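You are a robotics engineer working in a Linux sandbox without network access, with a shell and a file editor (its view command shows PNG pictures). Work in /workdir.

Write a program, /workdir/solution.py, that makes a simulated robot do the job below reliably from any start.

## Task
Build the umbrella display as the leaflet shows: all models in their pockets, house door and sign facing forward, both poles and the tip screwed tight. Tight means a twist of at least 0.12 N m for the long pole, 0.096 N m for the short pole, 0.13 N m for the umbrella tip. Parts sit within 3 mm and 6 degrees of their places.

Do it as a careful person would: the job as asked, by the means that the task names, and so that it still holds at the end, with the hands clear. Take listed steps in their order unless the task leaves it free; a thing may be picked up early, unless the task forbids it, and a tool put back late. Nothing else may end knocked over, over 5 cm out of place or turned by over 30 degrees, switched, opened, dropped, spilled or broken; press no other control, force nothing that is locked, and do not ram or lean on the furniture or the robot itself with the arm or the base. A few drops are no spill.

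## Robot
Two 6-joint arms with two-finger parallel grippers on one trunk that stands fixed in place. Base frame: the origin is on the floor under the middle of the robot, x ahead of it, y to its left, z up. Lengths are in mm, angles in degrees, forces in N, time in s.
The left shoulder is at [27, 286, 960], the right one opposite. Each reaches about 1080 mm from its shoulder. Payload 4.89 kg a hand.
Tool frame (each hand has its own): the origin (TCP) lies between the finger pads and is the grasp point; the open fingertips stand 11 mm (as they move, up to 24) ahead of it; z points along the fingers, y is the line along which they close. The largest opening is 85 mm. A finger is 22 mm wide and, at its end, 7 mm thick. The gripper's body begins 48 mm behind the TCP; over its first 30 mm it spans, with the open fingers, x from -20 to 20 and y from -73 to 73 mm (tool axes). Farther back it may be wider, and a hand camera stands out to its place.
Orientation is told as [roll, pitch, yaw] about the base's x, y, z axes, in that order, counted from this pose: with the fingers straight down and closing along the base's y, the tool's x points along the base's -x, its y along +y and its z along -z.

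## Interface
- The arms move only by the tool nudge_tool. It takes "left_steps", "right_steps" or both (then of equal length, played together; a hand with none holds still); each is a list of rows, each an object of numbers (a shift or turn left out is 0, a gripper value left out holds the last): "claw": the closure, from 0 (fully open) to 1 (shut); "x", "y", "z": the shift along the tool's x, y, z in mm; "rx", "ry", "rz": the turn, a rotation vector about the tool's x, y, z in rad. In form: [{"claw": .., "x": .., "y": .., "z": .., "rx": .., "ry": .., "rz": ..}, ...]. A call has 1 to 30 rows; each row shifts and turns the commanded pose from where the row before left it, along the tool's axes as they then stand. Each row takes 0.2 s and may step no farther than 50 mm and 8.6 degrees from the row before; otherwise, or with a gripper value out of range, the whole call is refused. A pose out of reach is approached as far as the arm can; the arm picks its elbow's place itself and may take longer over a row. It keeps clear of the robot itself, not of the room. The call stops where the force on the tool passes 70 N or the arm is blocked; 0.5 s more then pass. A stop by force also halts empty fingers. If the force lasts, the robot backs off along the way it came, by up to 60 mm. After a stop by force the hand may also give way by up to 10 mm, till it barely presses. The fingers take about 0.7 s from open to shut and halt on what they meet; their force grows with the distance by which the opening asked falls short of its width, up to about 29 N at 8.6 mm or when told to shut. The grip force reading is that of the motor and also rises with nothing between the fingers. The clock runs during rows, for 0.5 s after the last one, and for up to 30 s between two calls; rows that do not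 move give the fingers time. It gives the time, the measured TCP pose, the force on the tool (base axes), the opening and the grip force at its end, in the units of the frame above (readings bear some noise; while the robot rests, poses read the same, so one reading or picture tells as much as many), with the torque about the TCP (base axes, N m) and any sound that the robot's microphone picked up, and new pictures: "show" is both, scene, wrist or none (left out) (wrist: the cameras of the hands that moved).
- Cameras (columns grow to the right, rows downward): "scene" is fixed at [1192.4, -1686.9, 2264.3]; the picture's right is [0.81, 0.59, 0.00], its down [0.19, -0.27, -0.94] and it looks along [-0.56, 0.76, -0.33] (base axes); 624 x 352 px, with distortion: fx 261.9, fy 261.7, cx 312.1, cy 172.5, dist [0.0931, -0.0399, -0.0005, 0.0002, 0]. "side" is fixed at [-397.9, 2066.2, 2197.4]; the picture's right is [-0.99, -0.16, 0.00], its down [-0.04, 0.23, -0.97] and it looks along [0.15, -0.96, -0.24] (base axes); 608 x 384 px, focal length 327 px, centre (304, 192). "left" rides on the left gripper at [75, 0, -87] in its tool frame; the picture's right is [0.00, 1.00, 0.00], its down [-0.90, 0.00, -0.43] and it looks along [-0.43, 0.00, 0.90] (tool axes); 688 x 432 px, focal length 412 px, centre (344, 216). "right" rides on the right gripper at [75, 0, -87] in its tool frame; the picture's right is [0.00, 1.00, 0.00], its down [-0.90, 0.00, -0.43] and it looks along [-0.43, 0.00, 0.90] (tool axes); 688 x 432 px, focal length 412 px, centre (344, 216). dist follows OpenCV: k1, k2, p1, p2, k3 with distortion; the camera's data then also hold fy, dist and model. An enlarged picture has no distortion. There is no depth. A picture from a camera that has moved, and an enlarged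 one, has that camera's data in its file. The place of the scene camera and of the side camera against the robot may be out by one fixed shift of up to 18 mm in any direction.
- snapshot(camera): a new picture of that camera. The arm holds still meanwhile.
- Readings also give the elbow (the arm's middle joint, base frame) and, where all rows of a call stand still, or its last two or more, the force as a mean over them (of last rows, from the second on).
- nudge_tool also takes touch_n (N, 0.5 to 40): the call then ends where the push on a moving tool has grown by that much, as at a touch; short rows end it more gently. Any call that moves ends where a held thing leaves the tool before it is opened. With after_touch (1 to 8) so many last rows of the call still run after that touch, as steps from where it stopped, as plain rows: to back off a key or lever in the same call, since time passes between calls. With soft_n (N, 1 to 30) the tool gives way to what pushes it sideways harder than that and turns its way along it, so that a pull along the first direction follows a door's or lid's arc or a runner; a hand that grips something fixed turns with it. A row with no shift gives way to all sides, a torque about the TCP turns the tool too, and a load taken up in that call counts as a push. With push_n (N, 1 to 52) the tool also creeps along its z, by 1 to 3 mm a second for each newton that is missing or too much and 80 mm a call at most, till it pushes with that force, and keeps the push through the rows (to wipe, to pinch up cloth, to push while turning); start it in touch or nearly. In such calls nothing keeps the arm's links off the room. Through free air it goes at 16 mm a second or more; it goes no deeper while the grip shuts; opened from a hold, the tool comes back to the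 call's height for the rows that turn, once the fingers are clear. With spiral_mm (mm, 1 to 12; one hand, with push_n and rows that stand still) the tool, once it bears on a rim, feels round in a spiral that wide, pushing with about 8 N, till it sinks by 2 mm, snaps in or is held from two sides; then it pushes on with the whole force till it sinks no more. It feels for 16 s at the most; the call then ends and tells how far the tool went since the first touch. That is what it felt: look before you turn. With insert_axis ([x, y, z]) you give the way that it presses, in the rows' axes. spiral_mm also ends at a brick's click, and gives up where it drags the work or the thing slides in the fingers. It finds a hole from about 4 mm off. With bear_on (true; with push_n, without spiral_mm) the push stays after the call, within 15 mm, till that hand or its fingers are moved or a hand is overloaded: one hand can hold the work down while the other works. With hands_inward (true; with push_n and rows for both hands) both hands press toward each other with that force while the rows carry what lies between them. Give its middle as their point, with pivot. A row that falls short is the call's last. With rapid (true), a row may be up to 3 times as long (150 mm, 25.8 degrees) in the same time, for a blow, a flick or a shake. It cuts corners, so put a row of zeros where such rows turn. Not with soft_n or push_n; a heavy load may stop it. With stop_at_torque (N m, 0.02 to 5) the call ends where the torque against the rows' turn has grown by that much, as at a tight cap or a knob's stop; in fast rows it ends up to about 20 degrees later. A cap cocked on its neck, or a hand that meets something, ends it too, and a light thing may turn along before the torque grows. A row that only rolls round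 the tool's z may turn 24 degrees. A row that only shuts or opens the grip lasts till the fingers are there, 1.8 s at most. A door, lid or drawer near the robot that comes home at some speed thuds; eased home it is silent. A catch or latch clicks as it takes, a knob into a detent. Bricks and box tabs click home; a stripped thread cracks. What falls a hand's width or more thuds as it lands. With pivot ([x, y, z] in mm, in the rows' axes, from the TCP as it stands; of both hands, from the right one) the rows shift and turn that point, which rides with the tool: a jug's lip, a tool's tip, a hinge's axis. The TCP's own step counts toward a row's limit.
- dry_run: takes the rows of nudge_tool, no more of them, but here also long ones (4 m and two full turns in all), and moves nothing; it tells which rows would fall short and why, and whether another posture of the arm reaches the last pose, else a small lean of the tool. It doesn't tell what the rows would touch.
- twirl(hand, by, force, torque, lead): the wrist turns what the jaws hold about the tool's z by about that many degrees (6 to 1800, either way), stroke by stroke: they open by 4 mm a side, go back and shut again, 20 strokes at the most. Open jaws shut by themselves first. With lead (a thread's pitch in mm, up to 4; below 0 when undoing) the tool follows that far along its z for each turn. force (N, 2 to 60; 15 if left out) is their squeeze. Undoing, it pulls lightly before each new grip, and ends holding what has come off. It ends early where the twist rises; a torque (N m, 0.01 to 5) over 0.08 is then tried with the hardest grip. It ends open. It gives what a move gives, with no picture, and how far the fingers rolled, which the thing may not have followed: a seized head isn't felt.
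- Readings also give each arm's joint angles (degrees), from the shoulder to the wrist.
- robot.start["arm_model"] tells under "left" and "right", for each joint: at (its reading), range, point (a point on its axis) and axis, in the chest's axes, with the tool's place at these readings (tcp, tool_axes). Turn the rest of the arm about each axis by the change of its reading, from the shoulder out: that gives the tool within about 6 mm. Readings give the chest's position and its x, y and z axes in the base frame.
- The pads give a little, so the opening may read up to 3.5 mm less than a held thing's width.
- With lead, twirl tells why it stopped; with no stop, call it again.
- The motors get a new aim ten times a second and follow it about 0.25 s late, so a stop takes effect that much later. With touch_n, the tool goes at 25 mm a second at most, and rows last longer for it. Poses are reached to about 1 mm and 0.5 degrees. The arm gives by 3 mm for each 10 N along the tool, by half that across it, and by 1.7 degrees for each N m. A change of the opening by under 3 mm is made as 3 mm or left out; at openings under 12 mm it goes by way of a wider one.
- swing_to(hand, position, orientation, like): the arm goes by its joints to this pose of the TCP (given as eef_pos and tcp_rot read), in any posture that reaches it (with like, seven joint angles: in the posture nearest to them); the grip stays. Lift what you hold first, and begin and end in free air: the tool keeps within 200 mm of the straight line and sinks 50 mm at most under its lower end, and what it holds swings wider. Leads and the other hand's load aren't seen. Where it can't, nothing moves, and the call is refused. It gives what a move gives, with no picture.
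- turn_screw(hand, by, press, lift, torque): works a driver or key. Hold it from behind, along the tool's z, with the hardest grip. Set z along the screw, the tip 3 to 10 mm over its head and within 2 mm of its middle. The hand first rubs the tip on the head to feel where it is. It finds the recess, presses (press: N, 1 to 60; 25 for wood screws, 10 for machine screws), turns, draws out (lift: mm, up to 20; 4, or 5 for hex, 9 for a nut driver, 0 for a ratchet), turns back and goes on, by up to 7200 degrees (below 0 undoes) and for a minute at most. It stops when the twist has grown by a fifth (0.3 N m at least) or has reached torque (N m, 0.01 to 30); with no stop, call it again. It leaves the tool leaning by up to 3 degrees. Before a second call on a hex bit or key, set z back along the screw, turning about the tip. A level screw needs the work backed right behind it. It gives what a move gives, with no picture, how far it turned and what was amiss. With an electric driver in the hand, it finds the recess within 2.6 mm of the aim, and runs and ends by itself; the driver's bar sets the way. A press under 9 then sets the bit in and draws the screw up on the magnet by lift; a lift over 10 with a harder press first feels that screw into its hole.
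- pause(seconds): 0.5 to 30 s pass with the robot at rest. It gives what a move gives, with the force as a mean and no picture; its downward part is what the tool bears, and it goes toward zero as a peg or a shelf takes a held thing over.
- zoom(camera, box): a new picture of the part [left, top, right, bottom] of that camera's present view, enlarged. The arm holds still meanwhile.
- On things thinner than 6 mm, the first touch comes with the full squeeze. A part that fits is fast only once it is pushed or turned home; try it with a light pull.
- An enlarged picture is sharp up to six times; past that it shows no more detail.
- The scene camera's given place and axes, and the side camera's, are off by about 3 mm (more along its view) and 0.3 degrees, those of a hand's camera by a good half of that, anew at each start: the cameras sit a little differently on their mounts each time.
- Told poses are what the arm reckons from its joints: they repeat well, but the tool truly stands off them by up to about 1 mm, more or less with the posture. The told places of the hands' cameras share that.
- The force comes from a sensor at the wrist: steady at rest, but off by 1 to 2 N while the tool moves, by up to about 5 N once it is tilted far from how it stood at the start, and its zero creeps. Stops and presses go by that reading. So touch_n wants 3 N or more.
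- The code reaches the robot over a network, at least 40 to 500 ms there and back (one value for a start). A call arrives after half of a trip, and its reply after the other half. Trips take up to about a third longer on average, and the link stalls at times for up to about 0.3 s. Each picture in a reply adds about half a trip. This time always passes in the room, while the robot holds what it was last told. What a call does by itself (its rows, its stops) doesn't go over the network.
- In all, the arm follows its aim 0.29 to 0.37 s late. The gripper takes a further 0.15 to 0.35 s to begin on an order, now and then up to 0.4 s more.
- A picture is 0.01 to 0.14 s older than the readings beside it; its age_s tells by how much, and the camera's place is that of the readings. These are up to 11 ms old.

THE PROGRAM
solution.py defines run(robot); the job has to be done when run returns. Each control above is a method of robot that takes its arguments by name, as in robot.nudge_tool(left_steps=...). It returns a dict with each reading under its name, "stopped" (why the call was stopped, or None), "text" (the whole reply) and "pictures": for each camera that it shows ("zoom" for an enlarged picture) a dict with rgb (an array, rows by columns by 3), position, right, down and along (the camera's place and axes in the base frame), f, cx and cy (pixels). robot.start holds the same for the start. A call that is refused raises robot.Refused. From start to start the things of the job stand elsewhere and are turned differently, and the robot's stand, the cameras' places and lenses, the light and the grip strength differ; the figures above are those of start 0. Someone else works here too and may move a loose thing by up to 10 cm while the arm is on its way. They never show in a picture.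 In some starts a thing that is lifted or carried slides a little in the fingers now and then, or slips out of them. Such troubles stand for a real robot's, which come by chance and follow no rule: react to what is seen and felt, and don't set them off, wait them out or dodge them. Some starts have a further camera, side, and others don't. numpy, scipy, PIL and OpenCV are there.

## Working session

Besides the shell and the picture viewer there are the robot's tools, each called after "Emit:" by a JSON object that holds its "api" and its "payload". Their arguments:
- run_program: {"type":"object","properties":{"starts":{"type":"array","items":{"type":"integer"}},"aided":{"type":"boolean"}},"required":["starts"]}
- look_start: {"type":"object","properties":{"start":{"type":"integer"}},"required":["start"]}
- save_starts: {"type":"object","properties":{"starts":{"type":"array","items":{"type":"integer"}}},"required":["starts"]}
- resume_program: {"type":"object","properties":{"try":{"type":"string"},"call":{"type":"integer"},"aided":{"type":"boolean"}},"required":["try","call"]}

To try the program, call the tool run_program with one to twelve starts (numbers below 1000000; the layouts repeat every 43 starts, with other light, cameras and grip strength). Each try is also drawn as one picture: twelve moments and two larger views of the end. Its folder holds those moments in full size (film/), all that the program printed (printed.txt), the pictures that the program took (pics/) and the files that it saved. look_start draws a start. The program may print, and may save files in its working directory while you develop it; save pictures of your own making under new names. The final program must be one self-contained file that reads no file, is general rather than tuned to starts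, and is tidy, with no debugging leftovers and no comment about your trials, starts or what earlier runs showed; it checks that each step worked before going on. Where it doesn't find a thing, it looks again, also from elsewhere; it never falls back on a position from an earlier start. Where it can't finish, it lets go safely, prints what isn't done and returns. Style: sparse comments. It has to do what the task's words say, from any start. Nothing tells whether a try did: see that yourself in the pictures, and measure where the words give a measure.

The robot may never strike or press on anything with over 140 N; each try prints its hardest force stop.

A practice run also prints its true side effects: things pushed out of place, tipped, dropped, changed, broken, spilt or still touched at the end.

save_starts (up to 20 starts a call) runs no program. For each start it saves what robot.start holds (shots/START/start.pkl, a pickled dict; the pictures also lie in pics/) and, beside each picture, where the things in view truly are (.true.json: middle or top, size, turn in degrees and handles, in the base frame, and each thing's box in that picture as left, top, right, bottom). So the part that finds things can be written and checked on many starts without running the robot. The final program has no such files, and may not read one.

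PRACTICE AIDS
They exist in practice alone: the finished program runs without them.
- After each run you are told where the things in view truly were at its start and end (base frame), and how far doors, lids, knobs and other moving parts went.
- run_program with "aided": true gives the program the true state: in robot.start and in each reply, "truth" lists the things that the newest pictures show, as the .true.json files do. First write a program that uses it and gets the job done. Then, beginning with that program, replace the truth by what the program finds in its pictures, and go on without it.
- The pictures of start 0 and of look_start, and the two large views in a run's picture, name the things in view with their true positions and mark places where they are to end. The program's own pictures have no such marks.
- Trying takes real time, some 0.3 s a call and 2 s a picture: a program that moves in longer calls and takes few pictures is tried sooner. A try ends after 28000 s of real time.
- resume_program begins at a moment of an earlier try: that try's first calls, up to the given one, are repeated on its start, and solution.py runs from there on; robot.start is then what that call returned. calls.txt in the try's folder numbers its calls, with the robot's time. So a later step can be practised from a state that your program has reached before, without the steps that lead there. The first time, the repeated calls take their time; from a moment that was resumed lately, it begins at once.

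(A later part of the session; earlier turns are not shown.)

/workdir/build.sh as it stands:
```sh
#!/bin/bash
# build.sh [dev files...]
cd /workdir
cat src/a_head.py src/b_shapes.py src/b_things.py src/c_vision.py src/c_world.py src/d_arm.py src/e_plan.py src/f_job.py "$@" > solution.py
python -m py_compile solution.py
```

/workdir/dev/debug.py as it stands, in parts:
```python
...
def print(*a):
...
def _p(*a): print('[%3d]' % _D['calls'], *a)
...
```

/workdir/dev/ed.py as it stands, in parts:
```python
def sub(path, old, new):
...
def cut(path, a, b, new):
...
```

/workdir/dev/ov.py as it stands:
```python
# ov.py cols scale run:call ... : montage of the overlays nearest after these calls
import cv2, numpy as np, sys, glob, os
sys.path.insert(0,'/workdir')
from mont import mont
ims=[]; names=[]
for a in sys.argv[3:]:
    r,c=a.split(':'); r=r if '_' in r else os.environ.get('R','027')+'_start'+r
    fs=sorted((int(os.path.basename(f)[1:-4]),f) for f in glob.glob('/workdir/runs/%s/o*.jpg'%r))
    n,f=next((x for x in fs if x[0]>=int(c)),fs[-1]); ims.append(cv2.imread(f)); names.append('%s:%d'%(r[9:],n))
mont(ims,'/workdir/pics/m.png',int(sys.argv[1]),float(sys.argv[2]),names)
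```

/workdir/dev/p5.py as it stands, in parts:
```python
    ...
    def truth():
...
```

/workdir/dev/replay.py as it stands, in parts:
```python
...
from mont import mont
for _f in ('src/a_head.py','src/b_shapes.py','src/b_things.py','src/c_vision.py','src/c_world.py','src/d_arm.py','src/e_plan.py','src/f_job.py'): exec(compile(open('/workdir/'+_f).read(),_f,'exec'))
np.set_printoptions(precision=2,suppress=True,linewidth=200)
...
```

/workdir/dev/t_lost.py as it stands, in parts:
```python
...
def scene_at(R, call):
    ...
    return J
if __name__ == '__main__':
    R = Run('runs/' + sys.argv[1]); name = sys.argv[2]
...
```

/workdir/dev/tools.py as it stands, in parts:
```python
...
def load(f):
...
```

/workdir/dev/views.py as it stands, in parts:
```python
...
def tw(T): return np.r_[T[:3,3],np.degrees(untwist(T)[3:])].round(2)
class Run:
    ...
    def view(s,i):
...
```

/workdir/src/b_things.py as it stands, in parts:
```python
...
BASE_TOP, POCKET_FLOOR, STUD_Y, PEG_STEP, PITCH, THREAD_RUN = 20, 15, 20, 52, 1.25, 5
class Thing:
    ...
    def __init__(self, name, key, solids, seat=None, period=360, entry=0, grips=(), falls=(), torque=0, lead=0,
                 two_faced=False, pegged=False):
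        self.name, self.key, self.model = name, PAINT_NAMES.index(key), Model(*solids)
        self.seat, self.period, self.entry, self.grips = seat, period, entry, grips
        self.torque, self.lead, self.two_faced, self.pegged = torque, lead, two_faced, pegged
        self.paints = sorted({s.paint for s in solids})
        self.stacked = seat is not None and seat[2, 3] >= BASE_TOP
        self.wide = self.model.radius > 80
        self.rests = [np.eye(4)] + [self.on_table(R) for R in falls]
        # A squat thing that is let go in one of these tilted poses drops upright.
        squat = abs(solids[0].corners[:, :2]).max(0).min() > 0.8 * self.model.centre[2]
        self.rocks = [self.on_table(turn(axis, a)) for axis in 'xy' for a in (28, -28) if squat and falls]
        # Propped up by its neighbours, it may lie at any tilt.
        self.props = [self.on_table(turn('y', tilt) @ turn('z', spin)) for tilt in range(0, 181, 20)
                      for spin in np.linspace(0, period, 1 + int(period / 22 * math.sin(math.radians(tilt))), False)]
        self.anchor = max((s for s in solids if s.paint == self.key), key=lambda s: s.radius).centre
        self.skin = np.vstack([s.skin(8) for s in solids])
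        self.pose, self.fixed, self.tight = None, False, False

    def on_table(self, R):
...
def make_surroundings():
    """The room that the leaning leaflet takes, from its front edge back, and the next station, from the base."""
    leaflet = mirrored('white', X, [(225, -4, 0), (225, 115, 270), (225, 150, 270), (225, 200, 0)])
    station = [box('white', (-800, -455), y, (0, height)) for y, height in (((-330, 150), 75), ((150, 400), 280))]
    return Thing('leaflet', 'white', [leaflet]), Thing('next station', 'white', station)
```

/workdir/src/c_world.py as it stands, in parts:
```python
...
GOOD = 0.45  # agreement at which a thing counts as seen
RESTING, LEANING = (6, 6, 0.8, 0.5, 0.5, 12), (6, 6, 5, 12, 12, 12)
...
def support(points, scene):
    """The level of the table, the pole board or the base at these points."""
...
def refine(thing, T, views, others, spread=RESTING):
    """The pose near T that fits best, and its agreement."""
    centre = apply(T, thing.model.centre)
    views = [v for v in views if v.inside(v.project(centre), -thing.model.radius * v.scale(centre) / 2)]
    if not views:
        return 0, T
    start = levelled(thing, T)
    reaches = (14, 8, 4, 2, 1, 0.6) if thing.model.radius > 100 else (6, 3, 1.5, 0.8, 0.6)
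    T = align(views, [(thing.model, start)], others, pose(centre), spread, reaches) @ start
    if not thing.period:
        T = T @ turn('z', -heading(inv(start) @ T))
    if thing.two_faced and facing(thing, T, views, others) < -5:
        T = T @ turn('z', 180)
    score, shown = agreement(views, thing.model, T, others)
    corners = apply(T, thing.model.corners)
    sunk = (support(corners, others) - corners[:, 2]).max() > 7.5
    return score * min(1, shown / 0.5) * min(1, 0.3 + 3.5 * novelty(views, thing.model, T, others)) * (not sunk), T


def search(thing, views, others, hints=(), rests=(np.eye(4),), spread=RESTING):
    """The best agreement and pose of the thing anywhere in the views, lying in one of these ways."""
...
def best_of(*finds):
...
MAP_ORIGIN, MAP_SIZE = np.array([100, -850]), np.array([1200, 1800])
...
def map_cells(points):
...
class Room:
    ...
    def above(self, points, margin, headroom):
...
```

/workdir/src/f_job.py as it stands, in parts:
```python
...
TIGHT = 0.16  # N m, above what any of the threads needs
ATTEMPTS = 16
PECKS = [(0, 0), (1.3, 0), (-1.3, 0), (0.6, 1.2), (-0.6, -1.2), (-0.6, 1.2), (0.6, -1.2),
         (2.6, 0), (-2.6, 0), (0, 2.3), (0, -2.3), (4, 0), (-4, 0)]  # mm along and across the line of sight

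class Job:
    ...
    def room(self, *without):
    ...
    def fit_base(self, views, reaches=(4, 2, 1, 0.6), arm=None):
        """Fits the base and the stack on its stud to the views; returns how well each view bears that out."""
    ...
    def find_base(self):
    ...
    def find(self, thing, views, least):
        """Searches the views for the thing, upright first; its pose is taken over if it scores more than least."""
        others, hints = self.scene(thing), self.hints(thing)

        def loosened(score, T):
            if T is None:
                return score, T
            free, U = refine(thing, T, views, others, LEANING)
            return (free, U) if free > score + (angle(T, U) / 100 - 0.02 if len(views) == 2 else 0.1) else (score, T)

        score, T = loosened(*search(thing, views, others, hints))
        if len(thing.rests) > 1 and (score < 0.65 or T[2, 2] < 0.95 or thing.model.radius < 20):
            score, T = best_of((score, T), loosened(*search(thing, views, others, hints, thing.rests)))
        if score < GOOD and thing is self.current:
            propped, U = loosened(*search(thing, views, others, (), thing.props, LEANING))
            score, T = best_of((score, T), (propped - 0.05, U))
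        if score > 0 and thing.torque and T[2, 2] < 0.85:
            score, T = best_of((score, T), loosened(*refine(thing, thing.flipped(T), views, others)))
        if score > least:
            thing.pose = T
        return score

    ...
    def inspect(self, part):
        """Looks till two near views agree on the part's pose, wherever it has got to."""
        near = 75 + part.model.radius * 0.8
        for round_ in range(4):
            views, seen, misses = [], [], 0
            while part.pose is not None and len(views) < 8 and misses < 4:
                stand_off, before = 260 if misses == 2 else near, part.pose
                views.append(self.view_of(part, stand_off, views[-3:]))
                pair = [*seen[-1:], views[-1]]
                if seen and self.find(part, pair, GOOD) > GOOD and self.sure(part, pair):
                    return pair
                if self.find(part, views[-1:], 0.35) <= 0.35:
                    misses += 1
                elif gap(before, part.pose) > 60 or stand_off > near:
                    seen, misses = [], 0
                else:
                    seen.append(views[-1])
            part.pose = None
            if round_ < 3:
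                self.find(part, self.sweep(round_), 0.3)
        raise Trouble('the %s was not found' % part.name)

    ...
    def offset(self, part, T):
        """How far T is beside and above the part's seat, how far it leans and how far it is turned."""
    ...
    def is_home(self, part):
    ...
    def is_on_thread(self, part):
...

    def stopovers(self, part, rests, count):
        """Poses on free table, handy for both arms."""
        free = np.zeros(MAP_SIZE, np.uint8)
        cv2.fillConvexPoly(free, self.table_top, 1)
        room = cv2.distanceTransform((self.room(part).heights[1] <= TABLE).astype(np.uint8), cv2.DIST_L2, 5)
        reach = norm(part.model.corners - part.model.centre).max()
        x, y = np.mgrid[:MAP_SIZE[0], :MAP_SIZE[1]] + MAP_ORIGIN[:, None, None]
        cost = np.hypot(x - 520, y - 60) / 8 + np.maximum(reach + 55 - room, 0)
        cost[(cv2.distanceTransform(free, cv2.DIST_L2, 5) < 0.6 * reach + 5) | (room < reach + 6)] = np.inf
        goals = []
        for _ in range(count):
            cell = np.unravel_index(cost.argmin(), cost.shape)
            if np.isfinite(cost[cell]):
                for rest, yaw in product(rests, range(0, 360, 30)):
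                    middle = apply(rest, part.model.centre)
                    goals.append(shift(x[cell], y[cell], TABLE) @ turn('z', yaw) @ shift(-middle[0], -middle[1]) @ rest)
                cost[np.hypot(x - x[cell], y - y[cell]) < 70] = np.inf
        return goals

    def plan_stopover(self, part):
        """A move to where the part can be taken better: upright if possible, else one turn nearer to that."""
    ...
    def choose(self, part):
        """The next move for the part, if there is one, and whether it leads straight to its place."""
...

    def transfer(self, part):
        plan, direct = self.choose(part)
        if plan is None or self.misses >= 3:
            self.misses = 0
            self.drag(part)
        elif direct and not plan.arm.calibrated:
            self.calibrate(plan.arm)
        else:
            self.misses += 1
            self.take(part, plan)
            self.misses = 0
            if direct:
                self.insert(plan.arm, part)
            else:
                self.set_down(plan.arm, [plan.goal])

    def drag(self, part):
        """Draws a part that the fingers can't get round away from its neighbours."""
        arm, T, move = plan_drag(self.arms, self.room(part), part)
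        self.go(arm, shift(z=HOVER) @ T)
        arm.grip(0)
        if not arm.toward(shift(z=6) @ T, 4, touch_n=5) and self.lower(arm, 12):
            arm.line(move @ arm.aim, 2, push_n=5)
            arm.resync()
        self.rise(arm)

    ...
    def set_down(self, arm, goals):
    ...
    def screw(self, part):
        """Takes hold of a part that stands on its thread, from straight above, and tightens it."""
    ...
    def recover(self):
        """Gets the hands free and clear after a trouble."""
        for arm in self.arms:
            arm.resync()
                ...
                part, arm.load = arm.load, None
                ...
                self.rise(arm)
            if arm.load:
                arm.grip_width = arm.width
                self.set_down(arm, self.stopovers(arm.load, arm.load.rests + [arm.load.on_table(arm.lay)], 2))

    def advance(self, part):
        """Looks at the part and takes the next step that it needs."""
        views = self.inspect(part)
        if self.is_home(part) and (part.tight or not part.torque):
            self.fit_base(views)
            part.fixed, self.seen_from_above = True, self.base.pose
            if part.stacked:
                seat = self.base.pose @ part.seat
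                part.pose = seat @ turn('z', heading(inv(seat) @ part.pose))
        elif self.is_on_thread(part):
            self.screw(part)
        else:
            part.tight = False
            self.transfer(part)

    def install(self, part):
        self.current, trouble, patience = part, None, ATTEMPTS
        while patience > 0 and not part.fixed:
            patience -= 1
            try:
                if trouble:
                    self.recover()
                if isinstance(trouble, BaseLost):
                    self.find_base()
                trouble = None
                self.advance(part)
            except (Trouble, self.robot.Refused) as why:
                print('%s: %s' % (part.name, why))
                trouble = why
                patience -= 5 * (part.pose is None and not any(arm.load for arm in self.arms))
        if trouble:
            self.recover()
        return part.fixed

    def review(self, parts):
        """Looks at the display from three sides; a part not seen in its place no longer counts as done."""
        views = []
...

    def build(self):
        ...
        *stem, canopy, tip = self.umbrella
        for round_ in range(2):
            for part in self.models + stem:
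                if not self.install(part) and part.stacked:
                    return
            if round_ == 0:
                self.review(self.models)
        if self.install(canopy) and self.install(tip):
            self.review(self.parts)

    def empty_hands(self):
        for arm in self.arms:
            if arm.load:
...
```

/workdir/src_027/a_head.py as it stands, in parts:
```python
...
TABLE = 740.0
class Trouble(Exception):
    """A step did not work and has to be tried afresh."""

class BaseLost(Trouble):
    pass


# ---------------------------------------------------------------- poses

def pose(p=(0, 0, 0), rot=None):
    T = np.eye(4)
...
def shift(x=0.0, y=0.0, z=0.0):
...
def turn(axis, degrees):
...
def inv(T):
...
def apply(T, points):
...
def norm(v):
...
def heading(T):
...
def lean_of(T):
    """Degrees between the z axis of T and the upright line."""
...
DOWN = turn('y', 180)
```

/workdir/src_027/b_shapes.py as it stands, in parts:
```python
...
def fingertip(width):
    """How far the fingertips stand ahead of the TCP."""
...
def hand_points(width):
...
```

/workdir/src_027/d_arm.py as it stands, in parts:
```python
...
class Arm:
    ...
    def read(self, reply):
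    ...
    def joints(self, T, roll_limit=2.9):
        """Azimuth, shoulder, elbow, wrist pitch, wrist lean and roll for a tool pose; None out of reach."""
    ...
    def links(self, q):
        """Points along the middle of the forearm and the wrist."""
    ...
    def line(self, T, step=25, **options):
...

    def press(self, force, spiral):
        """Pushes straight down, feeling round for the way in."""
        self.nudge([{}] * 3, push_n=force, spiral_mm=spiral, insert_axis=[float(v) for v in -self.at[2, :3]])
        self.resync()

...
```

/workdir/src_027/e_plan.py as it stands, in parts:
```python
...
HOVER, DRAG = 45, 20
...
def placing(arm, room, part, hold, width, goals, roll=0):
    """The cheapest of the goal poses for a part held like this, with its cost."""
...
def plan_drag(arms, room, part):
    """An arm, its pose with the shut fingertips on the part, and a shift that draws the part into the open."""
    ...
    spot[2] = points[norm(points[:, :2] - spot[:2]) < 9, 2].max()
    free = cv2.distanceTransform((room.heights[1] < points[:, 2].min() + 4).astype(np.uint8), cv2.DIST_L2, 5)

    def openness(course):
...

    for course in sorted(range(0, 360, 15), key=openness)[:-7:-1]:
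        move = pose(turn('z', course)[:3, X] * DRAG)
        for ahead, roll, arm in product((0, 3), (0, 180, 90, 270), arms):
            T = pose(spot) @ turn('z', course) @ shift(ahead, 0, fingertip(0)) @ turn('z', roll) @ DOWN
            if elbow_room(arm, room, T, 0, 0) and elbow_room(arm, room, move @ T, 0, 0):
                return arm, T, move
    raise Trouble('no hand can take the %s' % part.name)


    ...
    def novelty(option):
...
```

```bash
cd /workdir && cat > /tmp/e1.py <<'EOF'
exec(open('/workdir/dev/ed.py').read())
cut('b_things.py', '''        # Propped up by''', '''        self.anchor = max(''', '''        # Propped up by its neighbours, it may lie at any tilt.
        self.props = [shift(z=lift) @ self.on_table(turn('y', tilt) @ turn('z', spin))
                      for lift, tilt in product((0,) if period else (0, 25), range(0, 181, 20))
                      for spin in np.linspace(0, period, 1 + int(period / 22 * math.sin(math.radians(tilt))), False)]
''')
sub('f_job.py', '''        if score < GOOD and thing is self.current:
            propped, U = loosened(*search(thing, views, others, (), thing.props, LEANING))
            score, T = best_of((score, T), (propped - 0.05, U))
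''', '''        if score < 0.65 and thing is self.current:
            propped = loosened(*search(thing, views, others, (), thing.props, LEANING))
            score, T = propped if propped[0] > score + 0.1 else (score, T)
''')
EOF
python /tmp/e1.py && ./build.sh && (python dev/t_lost.py 027_start97 'long pole' 344 346 349 351 353 355 357 344-346 349-351 351-353; python dev/t_lost.py 027_start86 'short pole' 580 582 580-582 582-584;  python dev/t_lost.py 027_start91 'long pole' 365 367 365-367 ) > /tmp/a.txt 2>&1 &
sleep 3; (cd /workdir; python dev/t_lost.py 027_start93 'short pole' 462 464 467 469 471 473 476 478 480 462-464 467-469; python dev/t_lost.py 027_start96 'long pole' 457 459 462 459-462 ) > /tmp/b.txt 2>&1; wait; cat /tmp/a.txt /tmp/b.txt
```

```text
344 1 0.93 (array([ 1.1,  0.7, -0.5]), 63, 58) 3.1s
346 1 0.97 (array([ 0.3, -0.5,  2. ]), 58, 58) 2.3s
349 1 0.89 (array([-0.1, -0.5, -0.2]), 59, 58) 3.1s
351 1 0.94 (array([-0.9, -0. , -0.7]), 60, 58) 2.5s
353 1 0.94 (array([ 2.6,  0.8, -2. ]), 63, 58) 3.2s
355 1 0.97 (array([-0.2, -0.3,  1.7]), 59, 58) 3.3s
357 1 0.90 (array([ 0.4, -0.7, -0.8]), 59, 58) 3.6s
344-346 2 0.95 (array([0. , 0.1, 1.3]), 58, 58) 5.6s
349-351 2 0.90 (array([-0.2, -0. ,  0.6]), 58, 58) 5.5s
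351-353 2 0.93 (array([0.1, 0.2, 1. ]), 58, 58) 5.3s
580 1 0.67 (array([-1.8, -7.6, -2.3]), 91, 90) 0.8s
582 1 0.91 (array([ 0. , -0. ,  0.4]), 90, 90) 0.6s
580-582 2 0.86 (array([0.8, 0.5, 2.7]), 90, 90) 1.4s
582-584 2 0.95 (array([0.4, 0.2, 1.4]), 90, 90) 1.2s
365 1 0.92 (array([ 3.1, -8.3, -4.4]), 101, 72) 0.9s
367 1 0.77 (array([ 1.1, -2. ,  3.3]), 75, 72) 2.5s
365-367 2 0.81 (array([-0. , -0.5,  0.5]), 72, 72) 2.0s
462 1 0.91 (array([-0.1,  0.5,  2.6]), 0, 0) 4.2s
464 1 0.89 (array([0.9, 0.1, 2.8]), 0, 0) 3.7s
467 1 0.83 (array([-0.1, -1.8,  4.3]), 5, 0) 2.7s
469 1 0.91 (array([ 0.5, -0.2,  0.9]), 0, 0) 2.4s
471 1 0.58 (array([ 10.9, -14.9, -26.2]), 8, 0) 3.1s
473 1 0.43 (array([-13.6,   0.1, -24.5]), 0, 0) 4.0s
476 1 0.92 (array([ 0.1, -1.8,  3. ]), 1, 0) 2.9s
478 1 0.76 (array([-1.8, -1. , -1.8]), 4, 0) 2.5s
480 1 0.59 (array([-298.2,  346.4,  -74.8]), 90, 0) 2.8s
462-464 2 0.91 (array([ 0.2, -0.4,  1.5]), 0, 0) 7.8s
467-469 2 0.93 (array([ 0.1, -0.3,  1.3]), 0, 0) 4.9s
457 1 0.57 (array([ 0.4, -1. , -0.5]), 90, 90) 1.3s
459 1 0.90 (array([ 0.7,  1. , -0.4]), 90, 90) 0.8s
462 1 0.77 (array([-0.5,  0.4,  0.6]), 90, 90) 0.6s
459-462 2 0.86 (array([-0.2,  0.3,  1.3]), 90, 90) 1.3s
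```

```bash
cd /workdir && for f in runs/02[356]_*/log.txt runs/027_start92/log.txt; do echo -n "$(basename $(dirname $f)) "; sed -n '/== tip/,$p' $f | grep -m1 'find2' | sed 's/.*off \[ *//' | awk '{printf "%s %s ", $1, $3}';  sed -n '/== tip/,$p' $f | grep 'plan' | awk '{for(i=1;i<=NF;i++) if($i=="cost") printf "c%s ", $(i+1)}'; echo; done | sort -k2 -n | head -14; sed -n '/== tip/,$p' runs/027_start92/log.txt | head -12 | cut -c1-150
```

```text
027_start92 106.9 109.8 
025_start49 114.6 88.2 c11.9 c7.2 
023_start21 139.6 90.5 c1.0 c7.5 
023_start23 142.6 88. c7.1 
023_start22 155.2 90.3 c7.1 
025_start44 165.8 90.7 c1.0 c7.7 
026_start59 169.9 90.1 c7.9 c10.3 c14.5 c14.7 
026_start55 172.5 90.1 c11.2 
023_start25 182.5 90.1 c7.8 
023_start9 183.3 89.2 c10.0 
026_start52 184.2 90.1 c9.4 
025_start48 198.3 89.5 c7.6 c10.2 
025_start45 203.8 89.5 c7.6 
023_start27 209. 78.4 c7.4 c7.5 
[616] == tip
[619]   find1 0.92 l [889.6 245.1 754.7] off [ 107.3 -155.3  109.6    0. ] err [0.2 0.7 1.7] yaw 0 tilt 70/109
[621]   find2 0.91 l [889.7 245.2 754.6] off [ 106.9 -155.6  109.8    0. ] err [0.2 0.7 1.5] yaw 0 tilt 70/109
[621]   DRAG tip
tip: no hand can take the tip
[624]   find1 0.91 l [889.7 245.3 754.5] off [ 107.1 -155.6  109.8    0. ] err [0.2 0.9 1.4] yaw 0 tilt 70/109
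[626]   find2 0.91 l [889.4 245.2 754. ] off [ 107.3 -155.7  110.3    0. ] err [-0.   0.7  0.8] yaw 0 tilt 70/109
[626]   DRAG tip
tip: no hand can take the tip
[629]   find1 0.89 l [889.1 244.9 753.9] off [ 106.9 -156.1  110.2    0. ] err [-0.3  0.5  0.7] yaw 0 tilt 70/109
[631]   find2 0.90 l [889.3 245.  754.1] off [ 106.7 -156.2  110.     0. ] err [-0.1  0.6  0.9] yaw 0 tilt 70/109
[631]   DRAG tip
```

```bash
cd /workdir && sed -n '/== canopy/,$p' runs/027_start87/log.txt | grep -v 'find1' | cut -c1-190 | tail -32; python - <<'EOF'
import pickle,glob
def recs(run):
    out=[]
    with open(run+'/replies.pkl','rb') as f:
        while True:
            try: out.append(pickle.load(f))
            except EOFError: return out
for run in sorted(glob.glob('/workdir/runs/02[3567]_*')):
    r=recs(run); tw=[i for i,x in enumerate(r) if x[0]=='twirl' and x[1]['torque']==0.18]
    if not tw: continue
    def yaw(rng):
        for i in rng:
            t={x['name']:x for x in r[i][2].get('truth',[])}
            if 'umbrella canopy' in t and 'display base' in t: return (t['umbrella canopy']['yaw']-t['display base']['yaw']+90)%180-90
    print(run[-11:], yaw(range(tw[0],0,-1)), yaw(range(len(r)-1,0,-1)), end=' | ')
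EOF
```

```text
[595]   find2 0.90 l [558.8 131.  749.7] off [ 236.9 -158.2   90.1    0. ] err [ 0.7 -1.3  0.7] yaw 0 tilt 90/90
[595]   plan tip left cost 7.6 grip None 17.6 open 32.6 lean 15/75 goal [794.57 152.53 913.04]
[610]   took tip width 17.6
[612]     sound thud
[612]   DROP tip at [ 15.82  30.24 230.83]
tip: dropped on purpose
[620]   find2 0.82 l [832.4 -18.  750.5] off [ 176.8 -158.2   89.3    0. ] err [ 0.4 -0.5  1.7] yaw 0 tilt 89/89
[620]   plan tip right cost 21.8 grip None 17.6 open 32.6 lean 15/15 goal [563.02  53.51 748.8 ]
tip: the fingers did not shut on the tip as they should
[636]   find2 0.79 l [832.8 -18.2 750.7] off [ 177.8 -157.9   90.7    0. ] err [ 0.8 -0.6  1.5] yaw 0 tilt 89/90
[636]   plan tip right cost 21.8 grip None 17.6 open 32.6 lean 15/15 goal [563.02  53.51 748.8 ]
tip: the fingers did not shut on the tip as they should
[657]   find2 0.83 l [828.  -18.8 750.5] off [ 177.4 -157.9   88.8    0. ] err [-0.1 -0.3  1.8] yaw 0 tilt 89/86
[657]   plan tip left cost 14.2 grip 2 30 open 45 lean 0/0 goal [583.49  73.98 748.8 ]
[668]   took tip width 30.4
[670]   hold stayed 0.31 same 0.0 q 0.90 est-true [ 0.1  0.4 -1.2] tilt 90/88 off [  81.1 -208.2 -133. ]
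[679]   find2 0.90 l [584.7  73.3 749.9] off [ 221.5 -158.4   87.5    0. ] err [ 1.  -0.5  1.5] yaw 0 tilt 88/86
[679]   plan tip left cost 7.1 grip None 17.6 open 32.6 lean 28/60 goal [790.64 154.49 913.49]
[693]   took tip width 17.6
[696]   hold stayed 0.74 same -0.5 q 0.65 est-true [-0.9 -0.  -1.2] tilt 0/2 off [-1.   0.5 30.1]
[699]   hold stayed 0.83 same 0.2 q 0.63 est-true [-0.3 -0.1 -1.1] tilt 1/2 off [ 0.5  2.2 15. ]
[707]   sink MISS 3.0
[710]   hold stayed 0.78 same -0.1 q 0.69 est-true [-0.3  0.  -1.8] tilt 0/2 off [ 0.1  1.8 16.6]
[718]   sink MISS 3.8
[721]   hold stayed 0.76 same 0.3 q 0.68 est-true [-0.6  0.4 -1.4] tilt 0/2 off [ 0.  -2.  16.5]
[726]   sink in -0.3
[733]   find2 0.69 l [790.2 153.7 914.1] off [0.  5.9 1.4 0. ] err [ 0.1 -0.9  1.1] yaw 0 tilt 1/0
[740]     twirl {'hand': 'left', 'by': 1020, 'force': 15, 'torque': 0.18, 'lead': 1.25}  [('fingers rolled', 1020.0)] [789.9, 154.8, 939.0]
[741]     twirl {'hand': 'left', 'by': 1020, 'force': 15, 'torque': 0.18, 'lead': 1.25} TIGHT [('fingers rolled', 456.0)] [790.0, 154.8, 937.7]
[748]   find2 0.57 l [790.4 153.8 909.5] off [0.2 1.4 0.5 0. ] err [ 0.3 -1.3  1.5] yaw 0 tilt 1/0
[748] INSTALLED tip cpu 284
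Not done: canopy
025_start29 2.0 0.0 | 025_start30 2.0 3.0 | 025_start31 2.0 1.0 | 025_start43 2.0 -1.0 | 025_start44 2.0 -3.0 | 025_start45 4.0 3.0 | 025_start46 2.0 0.0 | 025_start47 3.0 -4.0 | 025_start48 2.0 0.0 | 025_start49 3.0 1.0 | 025_start50 3.0 1.0 | 025_start51 3.0 0.0 | 026_start52 3.0 0.0 | 026_start53 2.0 -1.0 | 026_start54 2.0 1.0 | 026_start55 2.0 0.0 | 026_start56 3.0 3.0 | 026_start57 3.0 -1.0 | 026_start58 3.0 -1.0 | 026_start59 3.0 2.0 | 026_start60 3.0 -2.0 | 026_start61 2.0 -1.0 | 026_start62 3.0 -4.0 | 026_start63 3.0 -4.0 | 027_start87 4.0 -11.0 | 
```

```bash
cd /workdir && cat > /tmp/e1.py <<'EOF'
exec(open('/workdir/dev/ed.py').read())
sub('f_job.py', "ATTEMPTS = 16\n", "ATTEMPTS = 16\nSHADE = 135  # mm round the stud in which the canopy keeps the hand from the table\n")
sub('f_job.py', '''        cost = np.hypot(x - 520, y - 60) / 8 + np.maximum(reach + 55 - room, 0)
''', '''        from_stud = norm(np.dstack([x, y]) - apply(self.base.pose, (0, STUD_Y, 0))[:2])
        cost = np.hypot(x - 520, y - 60) / 8 + np.maximum(reach + 55 - room, 0) + 3 * np.maximum(SHADE + 25 - from_stud, 0)
''')
sub('f_job.py', '''    def transfer(self, part):
        plan, direct = self.choose(part)
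        if plan is None''', '''    def transfer(self, part, plan, direct):
        part.tight = False
        if plan is None''')
cut('f_job.py', '''            if arm.load:
                arm.grip_width = arm.width''', '    def review', '''            if arm.load:
                arm.grip_width = arm.width
                self.put_down(arm)

    def put_down(self, arm):
        """Lays the load on free table in any way that its hold allows."""
        part = arm.load
        goals = self.stopovers(part, part.rests + [part.on_table(arm.lay)], 2)
        for lift in (0, 4, 10, 20):
            raised = [shift(z=lift) @ goal for goal in goals]
            if placing(arm, self.room(), part, arm.hold, arm.grip_width, raised)[1] is not None:
                break
        self.set_down(arm, raised)

    def advance(self, part):
        """Looks at the part and takes the next step that it needs; returns whether it needed none."""
        views = self.inspect(part)
        if self.is_home(part) and (part.tight or not part.torque):
            self.fit_base(views)
            part.fixed, self.seen_from_above = True, self.base.pose
            if part.stacked:
                seat = self.base.pose @ part.seat
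                part.pose = seat @ turn('z', heading(inv(seat) @ part.pose))
        elif self.is_on_thread(part):
            self.screw(part)
        else:
            self.transfer(part, *self.choose(part))
        return part.fixed

    def withdraw(self, part):
        """Looks at the part and moves it away from the stud; returns whether it was away already."""
        self.inspect(part)
        if not self.is_shaded(part):
            return True
        self.transfer(part, self.plan_stopover(part), False)
        return False

    def persist(self, step, part):
        """Repeats the step, recovering from troubles, till it is done; returns whether it is."""
        self.current, trouble, patience, done = part, None, ATTEMPTS, False
        while patience > 0 and not done:
            patience -= 1
            try:
                if trouble:
                    self.recover()
                if isinstance(trouble, BaseLost):
                    self.find_base()
                trouble = None
                done = step(part)
            except (Trouble, self.robot.Refused) as why:
                print('%s: %s' % (part.name, why))
                trouble = why
                patience -= 4 * isinstance(why, Stuck)
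        if trouble:
            self.recover()
        return done

    def install(self, part):
        return part.fixed or self.persist(self.advance, part)

''')
sub('f_job.py', '''    def stopovers(self''', '''    def is_shaded(self, part):
        return part.pose is not None and self.offset(part, part.pose)[0] < SHADE

    def stopovers(self''')
sub('f_job.py', '''        if self.install(canopy) and self.install(tip):
            self.review(self.parts)
''', '''        for round_ in range(2):
            if self.is_shaded(tip):
                self.persist(self.withdraw, tip)
            if not self.install(canopy):
                return
            if self.install(tip):
                return self.review(self.parts)
            if round_ == 0 and self.is_shaded(tip) and tip.pose[2, 3] < canopy.pose[2, 3]:
                canopy.fixed = False
                self.persist(self.withdraw, canopy)
''')
sub('f_job.py', "raise Trouble('the %s was not found' % part.name)", "raise Stuck('the %s was not found' % part.name)")
sub('a_head.py', '''class BaseLost(Trouble):
    pass
''', '''class BaseLost(Trouble):
    pass


class Stuck(Trouble):
    """Trying afresh is unlikely to help."""
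''')
sub('e_plan.py', '''    for course in sorted(range(0, 360, 15), key=openness)[:-7:-1]:
''', '''    for lean, course in product((0, 30), sorted(range(0, 360, 15), key=openness)[:-7:-1]):
''')
sub('e_plan.py', '''            T = pose(spot) @ turn('z', course) @ shift(ahead, 0, fingertip(0)) @ turn('z', roll) @ DOWN
''', '''            tips = pose(spot) @ turn('z', course) @ shift(ahead - lean / 6, 0, lean / 12) @ turn('y', lean)
            T = tips @ shift(z=fingertip(0)) @ turn('z', roll) @ DOWN
''')
sub('e_plan.py', "raise Trouble('no hand can take", "raise Stuck('no hand can take")
EOF
python /tmp/e1.py && ./build.sh && sed -n '/DROP .* pole/,$p' runs/027_start88/log.txt | head -12 | cut -c1-150; cat dev/replay.py | head -50
```

```text
[465]   DROP long pole at [ -0.07  20.94 110.44]
long pole: dropped on purpose
[469]   find1 0.89 l [ 778.9 -151.2  747.7] off [115.  -23.2  90.    0. ] err [ 1.6 -1.7 -0.3] yaw 0 tilt 90/90
[471]   find1 0.92 l [ 778.9 -150.5  747.5] off [114.4 -23.4  89.9   0. ] err [ 1.3 -1.  -0.4] yaw 0 tilt 90/90
[473]   find2 0.86 l [ 777.4 -150.   749.1] off [113.1 -21.8  90.1   0. ] err [-0.1 -0.5  1. ] yaw 0 tilt 90/90
[473]   plan long pole left cost 6.0 grip None 16 open 31 lean 15/15 goal [579.5 136.  748. ]
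[486]   took long pole width 16.0
[488]   hold stayed 0.83 same 0.6 q 0.89 est-true [ 0.3 -0.2 -1.3] tilt 90/90 off [ -51.4 -229.9    1.6]
[495]   find1 0.96 l [580.5 136.9 748.5] off [235.3 -22.1  90.    0. ] err [-0.  -0.   0.5] yaw 0 tilt 90/90
[497]   find2 0.95 l [580.5 137.1 748.5] off [235.5 -22.   90.1   0. ] err [-0.   0.2  0.5] yaw 0 tilt 90/90
[497]   plan long pole left cost 8.0 grip None 16 open 31 lean 45/45 goal [707.42 -61.18 775.79]
[508]   took long pole width 16.0
# exec after setting RUN; gives Fake robot; play(RUN, upto) runs the current source against the recorded replies
import pickle,glob,sys,time,os
sys.path.insert(0,'/workdir')
from mont import mont
for _f in ('src/a_head.py','src/b_shapes.py','src/b_things.py','src/c_vision.py','src/c_world.py','src/d_arm.py','src/e_plan.py','src/f_job.py'): exec(compile(open('/workdir/'+_f).read(),_f,'exec'))
np.set_printoptions(precision=2,suppress=True,linewidth=200)
class Done(BaseException): pass
def records(run):
    out=[]
    with open(run+'/replies.pkl','rb') as f:
        while True:
            try: out.append(pickle.load(f))
            except EOFError: break
    pics=[p for p in sorted(glob.glob(run+'/pics/*.png'),key=lambda p:int(os.path.basename(p).split('_')[0])) if not os.path.basename(p).startswith('000')]
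    for k,kw,o in out[1:]:
        for c,p in o['pictures'].items(): p['file']=pics.pop(0)
    return out
class Fake:
    class Refused(Exception): pass
    def __init__(s,run,upto=10**9):
        s.rec=records(run); s.start=s.rec[0][2]; s.i=0; s.upto=upto
    def __getattr__(s,k):
        def f(**kw):
            s.i+=1
            if s.i>=len(s.rec) or s.i>s.upto: raise Done()
            k2,kw2,o=s.rec[s.i]
            if k2!=k: print('DIVERGED at',s.i,k,k2); raise Done()
            for c,p in o['pictures'].items(): p['rgb']=cv2.imread(p['file'])[:,:,::-1]
            return o
        return f
def draw(view,own,others,reach=1.0,k=1):
    im=cv2.resize(view.rgb[:,:,::-1].copy(),None,fx=k,fy=k,interpolation=cv2.INTER_CUBIC)
    p,n,t,w,d=trace(view,own,others,reach); u=view.project(p); q=u+n*(t-(u*n).sum(1))[:,None]
    for a,b,ww,dd in zip(u,q,w,d):
        cv2.circle(im,tuple(np.rint((a+.5)*k-.5).astype(int)),1 if k>1 else 0,(0,255,255) if dd else (255,255,0),-1)
        if ww>.12: cv2.line(im,tuple(np.rint((a+.5)*k-.5).astype(int)),tuple(np.rint((b+.5)*k-.5).astype(int)),(255,0,255),1)
    return np.ascontiguousarray(im[::-1,::-1])
```

```bash
cd /workdir && grep -n 'DRAG' runs/02[0-7]_*/log.txt | awk -F: '{print $1}' | uniq -c; grep -B3 -m2 'no hand can' runs/027_start88/log.txt | cut -c1-150
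```

```text
     10 runs/024_start24/log.txt
     10 runs/024_start27/log.txt
      1 runs/026_start59/log.txt
      1 runs/027_start86/log.txt
     19 runs/027_start88/log.txt
      1 runs/027_start89/log.txt
      5 runs/027_start90/log.txt
     18 runs/027_start92/log.txt
      1 runs/027_start93/log.txt
      1 runs/027_start95/log.txt
      1 runs/027_start96/log.txt
[606]   find1 0.86 r [ 890.8 -124.1  749.1] off [192.8 -90.9  90.1   0. ] err [-0.4 -2.2  1. ] yaw 0 tilt 90/90
[608]   find2 0.83 r [ 890.8 -123.9  748.8] off [192.7 -91.2  90.2   0. ] err [-0.4 -2.   0.6] yaw 0 tilt 90/90
[608]   DRAG short pole
short pole: no hand can take the short pole
[611]   find1 0.75 r [ 890.8 -123.7  748.8] off [192.6 -91.3  90.    0. ] err [-0.5 -1.7  0.7] yaw 0 tilt 90/90
[615]   find2 0.59 l [ 892.3 -121.5  747.9] off [193.3 -92.1  90.    0. ] err [ 1.8 -0.5 -0.1] yaw 0 tilt 90/90
[615]   DRAG short pole
short pole: no hand can take the short pole
```

```bash
cd /workdir && cat > /tmp/e1.py <<'EOF'
exec(open('/workdir/dev/ed.py').read())
sub('e_plan.py', "shift(ahead - lean / 6, 0, lean / 12)", "shift(ahead - lean / 6)")
sub('f_job.py', "            arm.line(move @ arm.aim, 2, push_n=5)\n", "            arm.line(move @ arm.aim, 2, push_n=5, insert_axis=arm.downward())\n")
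sub('d_arm.py', '''    def press(self''', '''    def downward(self):
        return [float(v) for v in -self.at[2, :3]]

    def press(self''')
sub('d_arm.py', "insert_axis=[float(v) for v in -self.at[2, :3]]", "insert_axis=self.downward()")
EOF
python /tmp/e1.py && ./build.sh && cat > dev/t_drag.py <<'EOF'
exec(open('dev/t_lost.py').read().split("if __name__")[0])
R=Run('runs/027_start88'); J=scene_at(R,590); p=J.umbrella[2]; J.current=p; p.pose=None
vs=[R.view(606),R.view(608)]; print(J.find(p,vs,0), tw(inv(J.leaflet.pose)@p.pose), tw(J.leaflet.pose))
for t in J.things:
    if t.pose is not None: print(t.name, tw(inv(J.leaflet.pose)@t.pose))
arm,T,move=plan_drag(J.arms,J.room(p),p); print(arm.hand,tw(inv(J.leaflet.pose)@T),lean_of(T),move[:3,3])
EOF
python dev/t_drag.py; python dev/ov.py 3 0.7 88:606 88:608 88:615
```

```text
0.9087741700710815 [-152.52   -5.26    6.53   -0.78   93.05    0.86] [ 778.85 -227.08  740.     -0.      0.   -139.01]
base [ -53.38 -191.99    0.76    0.06    0.02    4.4 ]
pole board [ 142.13  -78.27   -0.21    0.03    0.17 -159.87]
house [-109.82 -164.41   14.68    0.      0.23    3.95]
boat [  -3.94 -154.34   15.39    0.06   -0.07    4.33]
sign [ -48.08 -261.1    14.52   -0.35    0.09    4.45]
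car [ -51.57 -216.94   15.5     2.84   -0.07    4.58]
foot ring [ -54.9  -172.07   20.79    0.06    0.02    4.5 ]
short pole [-152.52   -5.26    6.53   -0.78   93.05    0.86]
canopy [-293.77 -168.37   -0.1    -0.38   -0.43 -163.58]
tip [ 152.09 -161.81    9.14    8.79   89.57   -8.81]
leaflet [0. 0. 0. 0. 0. 0.]
next station [ -50.55 -194.52    0.     -0.      0.      4.  ]Traceback (most recent call last):
  File "/workdir/dev/t_drag.py", line 6, in <module>
    arm,T,move=plan_drag(J.arms,J.room(p),p); print(arm.hand,tw(inv(J.leaflet.pose)@T),lean_of(T),move[:3,3])
               ~~~~~~~~~^^^^^^^^^^^^^^^^^^^^
  File "src/e_plan.py", line 122, in plan_drag
    raise Stuck('no hand can take the %s' % part.name)
Stuck: no hand can take the short pole
```

View /workdir/pics/m.png

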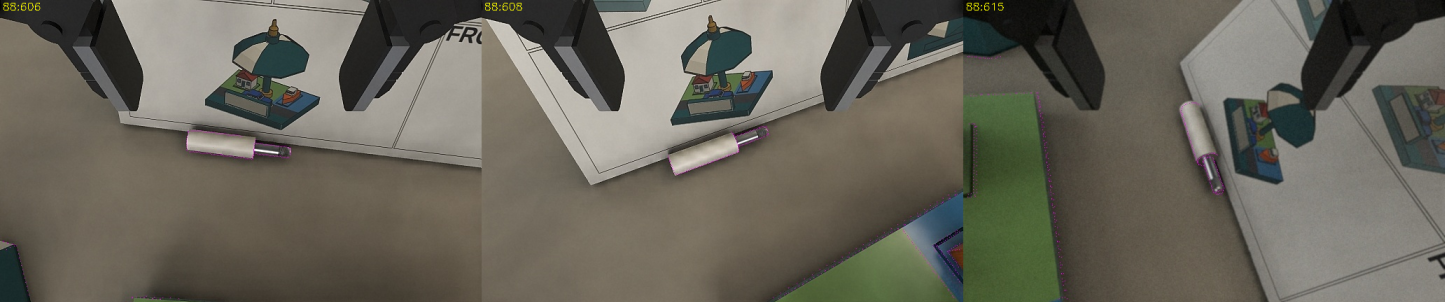

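```bash
cd /workdir && cat > /tmp/e1.py <<'EOF'
exec(open('/workdir/dev/ed.py').read())
sub('b_things.py', "[(225, -4, 0), (225, 115, 270)", "[(225, -1.5, 0), (225, 122, 270)")
sub('e_plan.py', "shift(ahead - lean / 6)", "shift(ahead)")
EOF
python /tmp/e1.py && ./build.sh && cat >> dev/t_drag.py <<'EOF'
J.table_top = cv2.convexHull((np.vstack([apply(t.pose, t.model.corners) for t in J.kit if t.pose is not None]+[[[450,-100,0],[450,300,0]]])[:, 1::-1] - MAP_ORIGIN[::-1]).astype(np.int32))
pl,d=J.choose(p); print(pl and (pl.cost,pl.arm.hand,pl.grip,tw(inv(J.leaflet.pose)@pl.pick),lean_of(pl.pick)),d)
EOF
python dev/t_drag.py | tail -3; python -c "
import json;print([t['name'] for t in json.load(open('/workdir/shots/0/pics/000_scene.true.json'))] if isinstance(json.load(open('/workdir/shots/0/pics/000_scene.true.json')),list) else json.load(open('/workdir/shots/0/pics/000_scene.true.json')))" 2>&1 | cut -c1-600
```

```text
tip [ 152.09 -161.81    9.14    8.79   89.57   -8.81]
leaflet [0. 0. 0. 0. 0. 0.]
next station [ -50.55 -194.52    0.     -0.      0.      4.  ]
{'time_s': 0.0, 'things': [{'name': 'display house', 'centre': [889.0, -81.0, 763.0], 'size': [44.0, 40.0, 47.0], 'yaw': -31.0, 'tilt': 0, 'foot_top_z': [740.0, 787.0], 'box': [406, 301, 416, 311]}, {'name': 'display boat', 'centre': [614.0, -132.0, 755.0], 'size': [28.0, 66.0, 31.0], 'yaw': -130.0, 'tilt': 0, 'foot_top_z': [740.0, 771.0], 'box': [367, 289, 375, 297]}, {'name': 'display car', 'centre': [618.0, 133.0, 755.0], 'size': [72.0, 30.0, 31.0], 'yaw': 160.0, 'tilt': 0, 'foot_top_z': [740.0, 771.0], 'box': [380, 270, 389, 277]}, {'name': 'display sign', 'centre': [587.0, 315.0, 760.0], Traceback (most recent call last):
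  File "/workdir/dev/t_drag.py", line 6, in <module>
    arm,T,move=plan_drag(J.arms,J.room(p),p); print(arm.hand,tw(inv(J.leaflet.pose)@T),lean_of(T),move[:3,3])
               ~~~~~~~~~^^^^^^^^^^^^^^^^^^^^
  File "src/e_plan.py", line 122, in plan_drag
    raise Stuck('no hand can take the %s' % part.name)
Stuck: no hand can take the short pole
```

```bash
cd /workdir && cat > dev/t_drag2.py <<'EOF'
exec(open('dev/t_drag.py').read().split('arm,T,move')[0].replace("    if t.pose is not None: print","    if 0: print"))
room=J.room(p); spot=apply(p.pose,p.anchor); spot[2]+=8; L=inv(J.leaflet.pose); course=heading(J.leaflet.pose)-90
for lean,ahead,roll in product((0,30),(0,3),(0,180,90,270)):
    T=pose(spot)@turn('z',course)@shift(ahead)@turn('y',lean)@shift(z=fingertip(0))@turn('z',roll)@DOWN
    pts=apply(T,hand_points(0)); bad=pts[pts[:,2]<=room.heights[1][map_cells(pts)]+1.4]
    print(lean,ahead,roll,[(a.joints(T) is not None, a.joints(shift(z=HOVER)@T) is not None, a.joints(T) is not None and room.above(a.links(a.joints(T)),60,62)) for a in J.arms], len(bad), apply(L,bad).mean(0) if len(bad) else '')
EOF
python dev/t_drag2.py
```

```text
0.7554298319060854 [-152.49   -4.2     4.06    1.23   87.08   -1.18] [ 778.85 -227.08  740.     -0.      0.   -139.01]
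0 0 0 [(False, False, False), (True, True, False)] 355 [-127.51   76.08  130.27]
0 0 180 [(False, False, False), (True, True, False)] 35 [-127.48    5.68   15.61]
0 0 90 [(False, False, False), (True, True, False)] 221 [-128.19   44.84   83.54]
0 0 270 [(False, False, False), (True, True, False)] 221 [-127.01   44.84   83.55]
0 3 0 [(False, False, False), (True, True, False)] 297 [-127.56   80.84  139.64]
0 3 180 [(False, False, False), (True, True, False)] 3 [-127.      3.12   13.33]
0 3 90 [(False, False, False), (True, True, False)] 161 [-128.41   49.69   94.12]
0 3 270 [(False, False, False), (True, True, False)] 160 [-126.64   49.66   93.93]
30 0 0 [(True, True, True), (True, True, True)] 0 
30 0 180 [(True, True, True), (True, True, True)] 2 [-110.43 -147.39   60.17]
30 0 90 [(True, True, True), (True, True, True)] 0 
30 0 270 [(True, True, True), (True, True, True)] 0 
30 3 0 [(True, True, True), (True, True, True)] 0 
30 3 180 [(True, True, True), (True, True, True)] 6 [-112.97 -148.86   57.51]
30 3 90 [(True, True, True), (True, True, True)] 0 
30 3 270 [(True, True, True), (True, True, True)] 0 
```

```bash
cd /workdir && cat > dev/t_drag3.py <<'EOF'
exec(open('dev/t_lost.py').read().split("if __name__")[0])
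R=Run('runs/027_start88'); J=scene_at(R,590); p=J.umbrella[2]; J.current=p; p.pose=None
_refine=refine; L=inv(J.leaflet.pose)
def refine(thing,T,views,others,spread=RESTING):
    s,U=_refine(thing,T,views,others,spread)
    if s>0.5: print('%.2f'%s,spread is LEANING,tw(L@T),tw(L@U))
    return s,U
for cs in ((606,608),(608,611),(611,615)):
    vs=[R.view(c) for c in cs]; print(cs, apply(L,vs[0].truth['short pole']['centre'])); p.pose=None; print(J.find(p,vs,0))
EOF
python dev/t_drag3.py
```

```text
(606, 608) [-115.29   -5.91    8.  ]
0.71 False [-149.06   -6.82    8.1    -3.15   89.96    3.15] [-152.14   -5.76    7.9     0.14   90.03   -0.15]
0.53 False [ -99.18   -3.33    8.1   125.24    4.39 -125.24] [-102.18   -6.02    8.06 -127.09    0.24  127.26]
0.76 True [-152.14   -5.76    7.9     0.14   90.03   -0.15] [-152.49   -4.2     4.06    1.23   87.08   -1.18]
0.53 False [-102.58   -5.56    6.6  -129.66    1.68  123.23] [-102.57   -5.37    6.54 -129.67    1.58  123.31]
0.60 True [-102.57   -5.37    6.54 -129.67    1.58  123.31] [-102.7    -4.37    3.38 -121.72   -0.09  132.28]
0.7554298319060854
(608, 611) [-115.29   -5.91    8.  ]
0.68 False [-149.06   -6.82    8.1    -3.15   89.96    3.15] [-152.92   -5.7     7.4     0.2    90.06   -0.2 ]
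0.52 False [ -99.18   -3.33    8.1   125.24    4.39 -125.24] [-102.97   -5.84    7.31 -127.06    0.11  127.42]
0.70 True [-152.92   -5.7     7.4     0.2    90.06   -0.2 ] [-152.78   -5.5     5.81   -0.93   88.07    0.88]
0.54 False [-102.82   -4.49    7.5   128.8     1.24 -124.53] [-102.81   -5.47    6.22 -127.17    0.39  127.14]
0.57 True [-102.81   -5.47    6.22 -127.17    0.39  127.14] [-102.77   -5.76    6.12 -125.22    2.44  127.22]
0.6963886509686402
(611, 615) [-115.29   -5.91    8.  ]
0.54 False [-153.61   -8.06    8.1    -3.15   89.96    3.15] [-152.92   -6.45    8.44   -0.92   90.03    0.92]
0.52 True [-152.92   -6.45    8.44   -0.92   90.03    0.92] [-152.22   -6.73    9.84    1.4    86.36   -1.2 ]
0.53 True [-155.45   -2.09    7.98    7.67   79.74   -9.14] [-152.5    -5.97    8.17    3.54   75.68   -6.45]
0.55 True [-152.5    -5.97    8.17    3.54   75.68   -6.45] [-152.33   -5.99    8.1     3.44   75.42   -6.39]
0.53 True [-103.38   -6.78    8.92 -126.68    1.26  126.73] [-103.21   -5.98    6.76 -122.18    0.12  131.92]
0.5408553594397365
```

```bash
cd /workdir && cat > /tmp/e1.py <<'EOF'
exec(open('/workdir/dev/ed.py').read())
sub('c_world.py', '''    sunk = (support(corners, others) - corners[:, 2]).max() > 7.5
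    return score * min(1, shown / 0.5) * min(1, 0.3 + 3.5 * novelty(views, thing.model, T, others)) * (not sunk), T
''', '''    if (support(corners, others) - corners[:, 2]).max() > 7.5:
        return 0, T
    on_top = 1.2 + (corners[:, 2].min() - TABLE) / 10
    return score * np.minimum([shown / 0.5, on_top, 0.3 + 3.5 * novelty(views, thing.model, T, others)], 1).prod(), T
''')
sub('e_plan.py', '''    free = cv2.distanceTransform((room.heights[1] < points[:, 2].min() + 4).astype(np.uint8), cv2.DIST_L2, 5)
''', '''    level = max(points[:, 2].min(), TABLE)
    free = cv2.distanceTransform((room.heights[1] < level + 4).astype(np.uint8), cv2.DIST_L2, 5)
''')
EOF
python /tmp/e1.py && ./build.sh && python dev/t_drag.py 2>&1 | grep -v '^[a-z ]* \[' ; python dev/t_drag.py | tail -2
```

```text
0.7098971454528356 [-152.14   -5.76    7.9     0.14   90.03   -0.15] [ 778.85 -227.08  740.     -0.      0.   -139.01]
None False
left [-126.29  -17.92   36.96 -106.11 -113.81  -28.43] 29.99999999999998 [-14.14  14.14   0.  ]
None False
```

```bash
cd /workdir && cat > dev/x_shade.py <<'EOF'


# practice only: put the canopy on although the tip lies in its shade, and let the first try at the tip fail
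_persist = Job.persist
_seen = set()
def _persist2(self, step, part):
    key = (step.__name__, part.name)
    if part.name == 'tip' and key not in _seen:
        _seen.add(key); _p('SKIPPED', key); return False
    _p('persist', key)
    return _persist(self, step, part)
Job.persist = _persist2
EOF
./build.sh dev/debug.py; sed -n '600,612p' runs/027_start88/calls.txt | cut -c1-120
```

```text
600 1429.1 s nudge_tool
601 1429.2 s snapshot
602 1431.3 s nudge_tool
603 1431.5 s snapshot
604 1440.0 s nudge_tool
605 1442.4 s nudge_tool
606 1442.5 s snapshot
607 1445.5 s nudge_tool
608 1445.7 s snapshot
609 1454.8 s nudge_tool
610 1456.5 s nudge_tool
611 1456.6 s snapshot
612 1463.9 s nudge_tool
```

Emit:
{"api": "resume_program", "payload": {"try": "027_start88", "call": 603, "aided": true}}

```text
start 88: the program ran to its end; ended at 2309 s after 255 calls; force stops 0; side effects: none; picture: runs/028_start88/film.png
truly, at the start (base frame, mm): display house middle [439.0, -112.0, 763.0], turned -123.0 degrees; display boat middle [455.0, -220.0, 755.0], turned -19.0 degrees; display car middle [609.0, 102.0, 755.0], turned -124.0 degrees; display sign middle [667.0, 168.0, 760.0], turned 114.0 degrees; foot ring middle [780.0, 277.0, 745.0], turned 155.0 degrees; umbrella canopy middle [890.0, 93.0, 768.0], turned -123.0 degrees; long pole middle [595.0, -306.0, 789.0], turned -119.0 degrees; short pole middle [621.0, -260.0, 788.0], turned -119.0 degrees; umbrella tip middle [545.0, -211.0, 749.0], turned 147.0 degrees; pole board middle [621.0, -260.0, 753.0], turned -119.0 degrees; leaflet middle [845.0, -300.0, 873.0], turned -139.0 degrees; display base middle [689.0, -46.0, 759.0], turned -135.0 degrees
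truly, at the end (base frame, mm): display house middle [755.0, -31.0, 777.0], turned -135.0 degrees; display boat middle [681.0, -107.0, 769.0], turned -135.0 degrees; display car middle [674.0, -29.0, 769.0], turned -135.0 degrees; display sign middle [645.0, 1.0, 774.0], turned -135.0 degrees; foot ring middle [707.0, -61.0, 765.0], turned -145.0 degrees; umbrella canopy middle [707.0, -61.0, 880.0], turned -134.0 degrees; umbrella tip middle [708.0, -61.0, 923.0], turned 129.0 degrees
The display is built.
```

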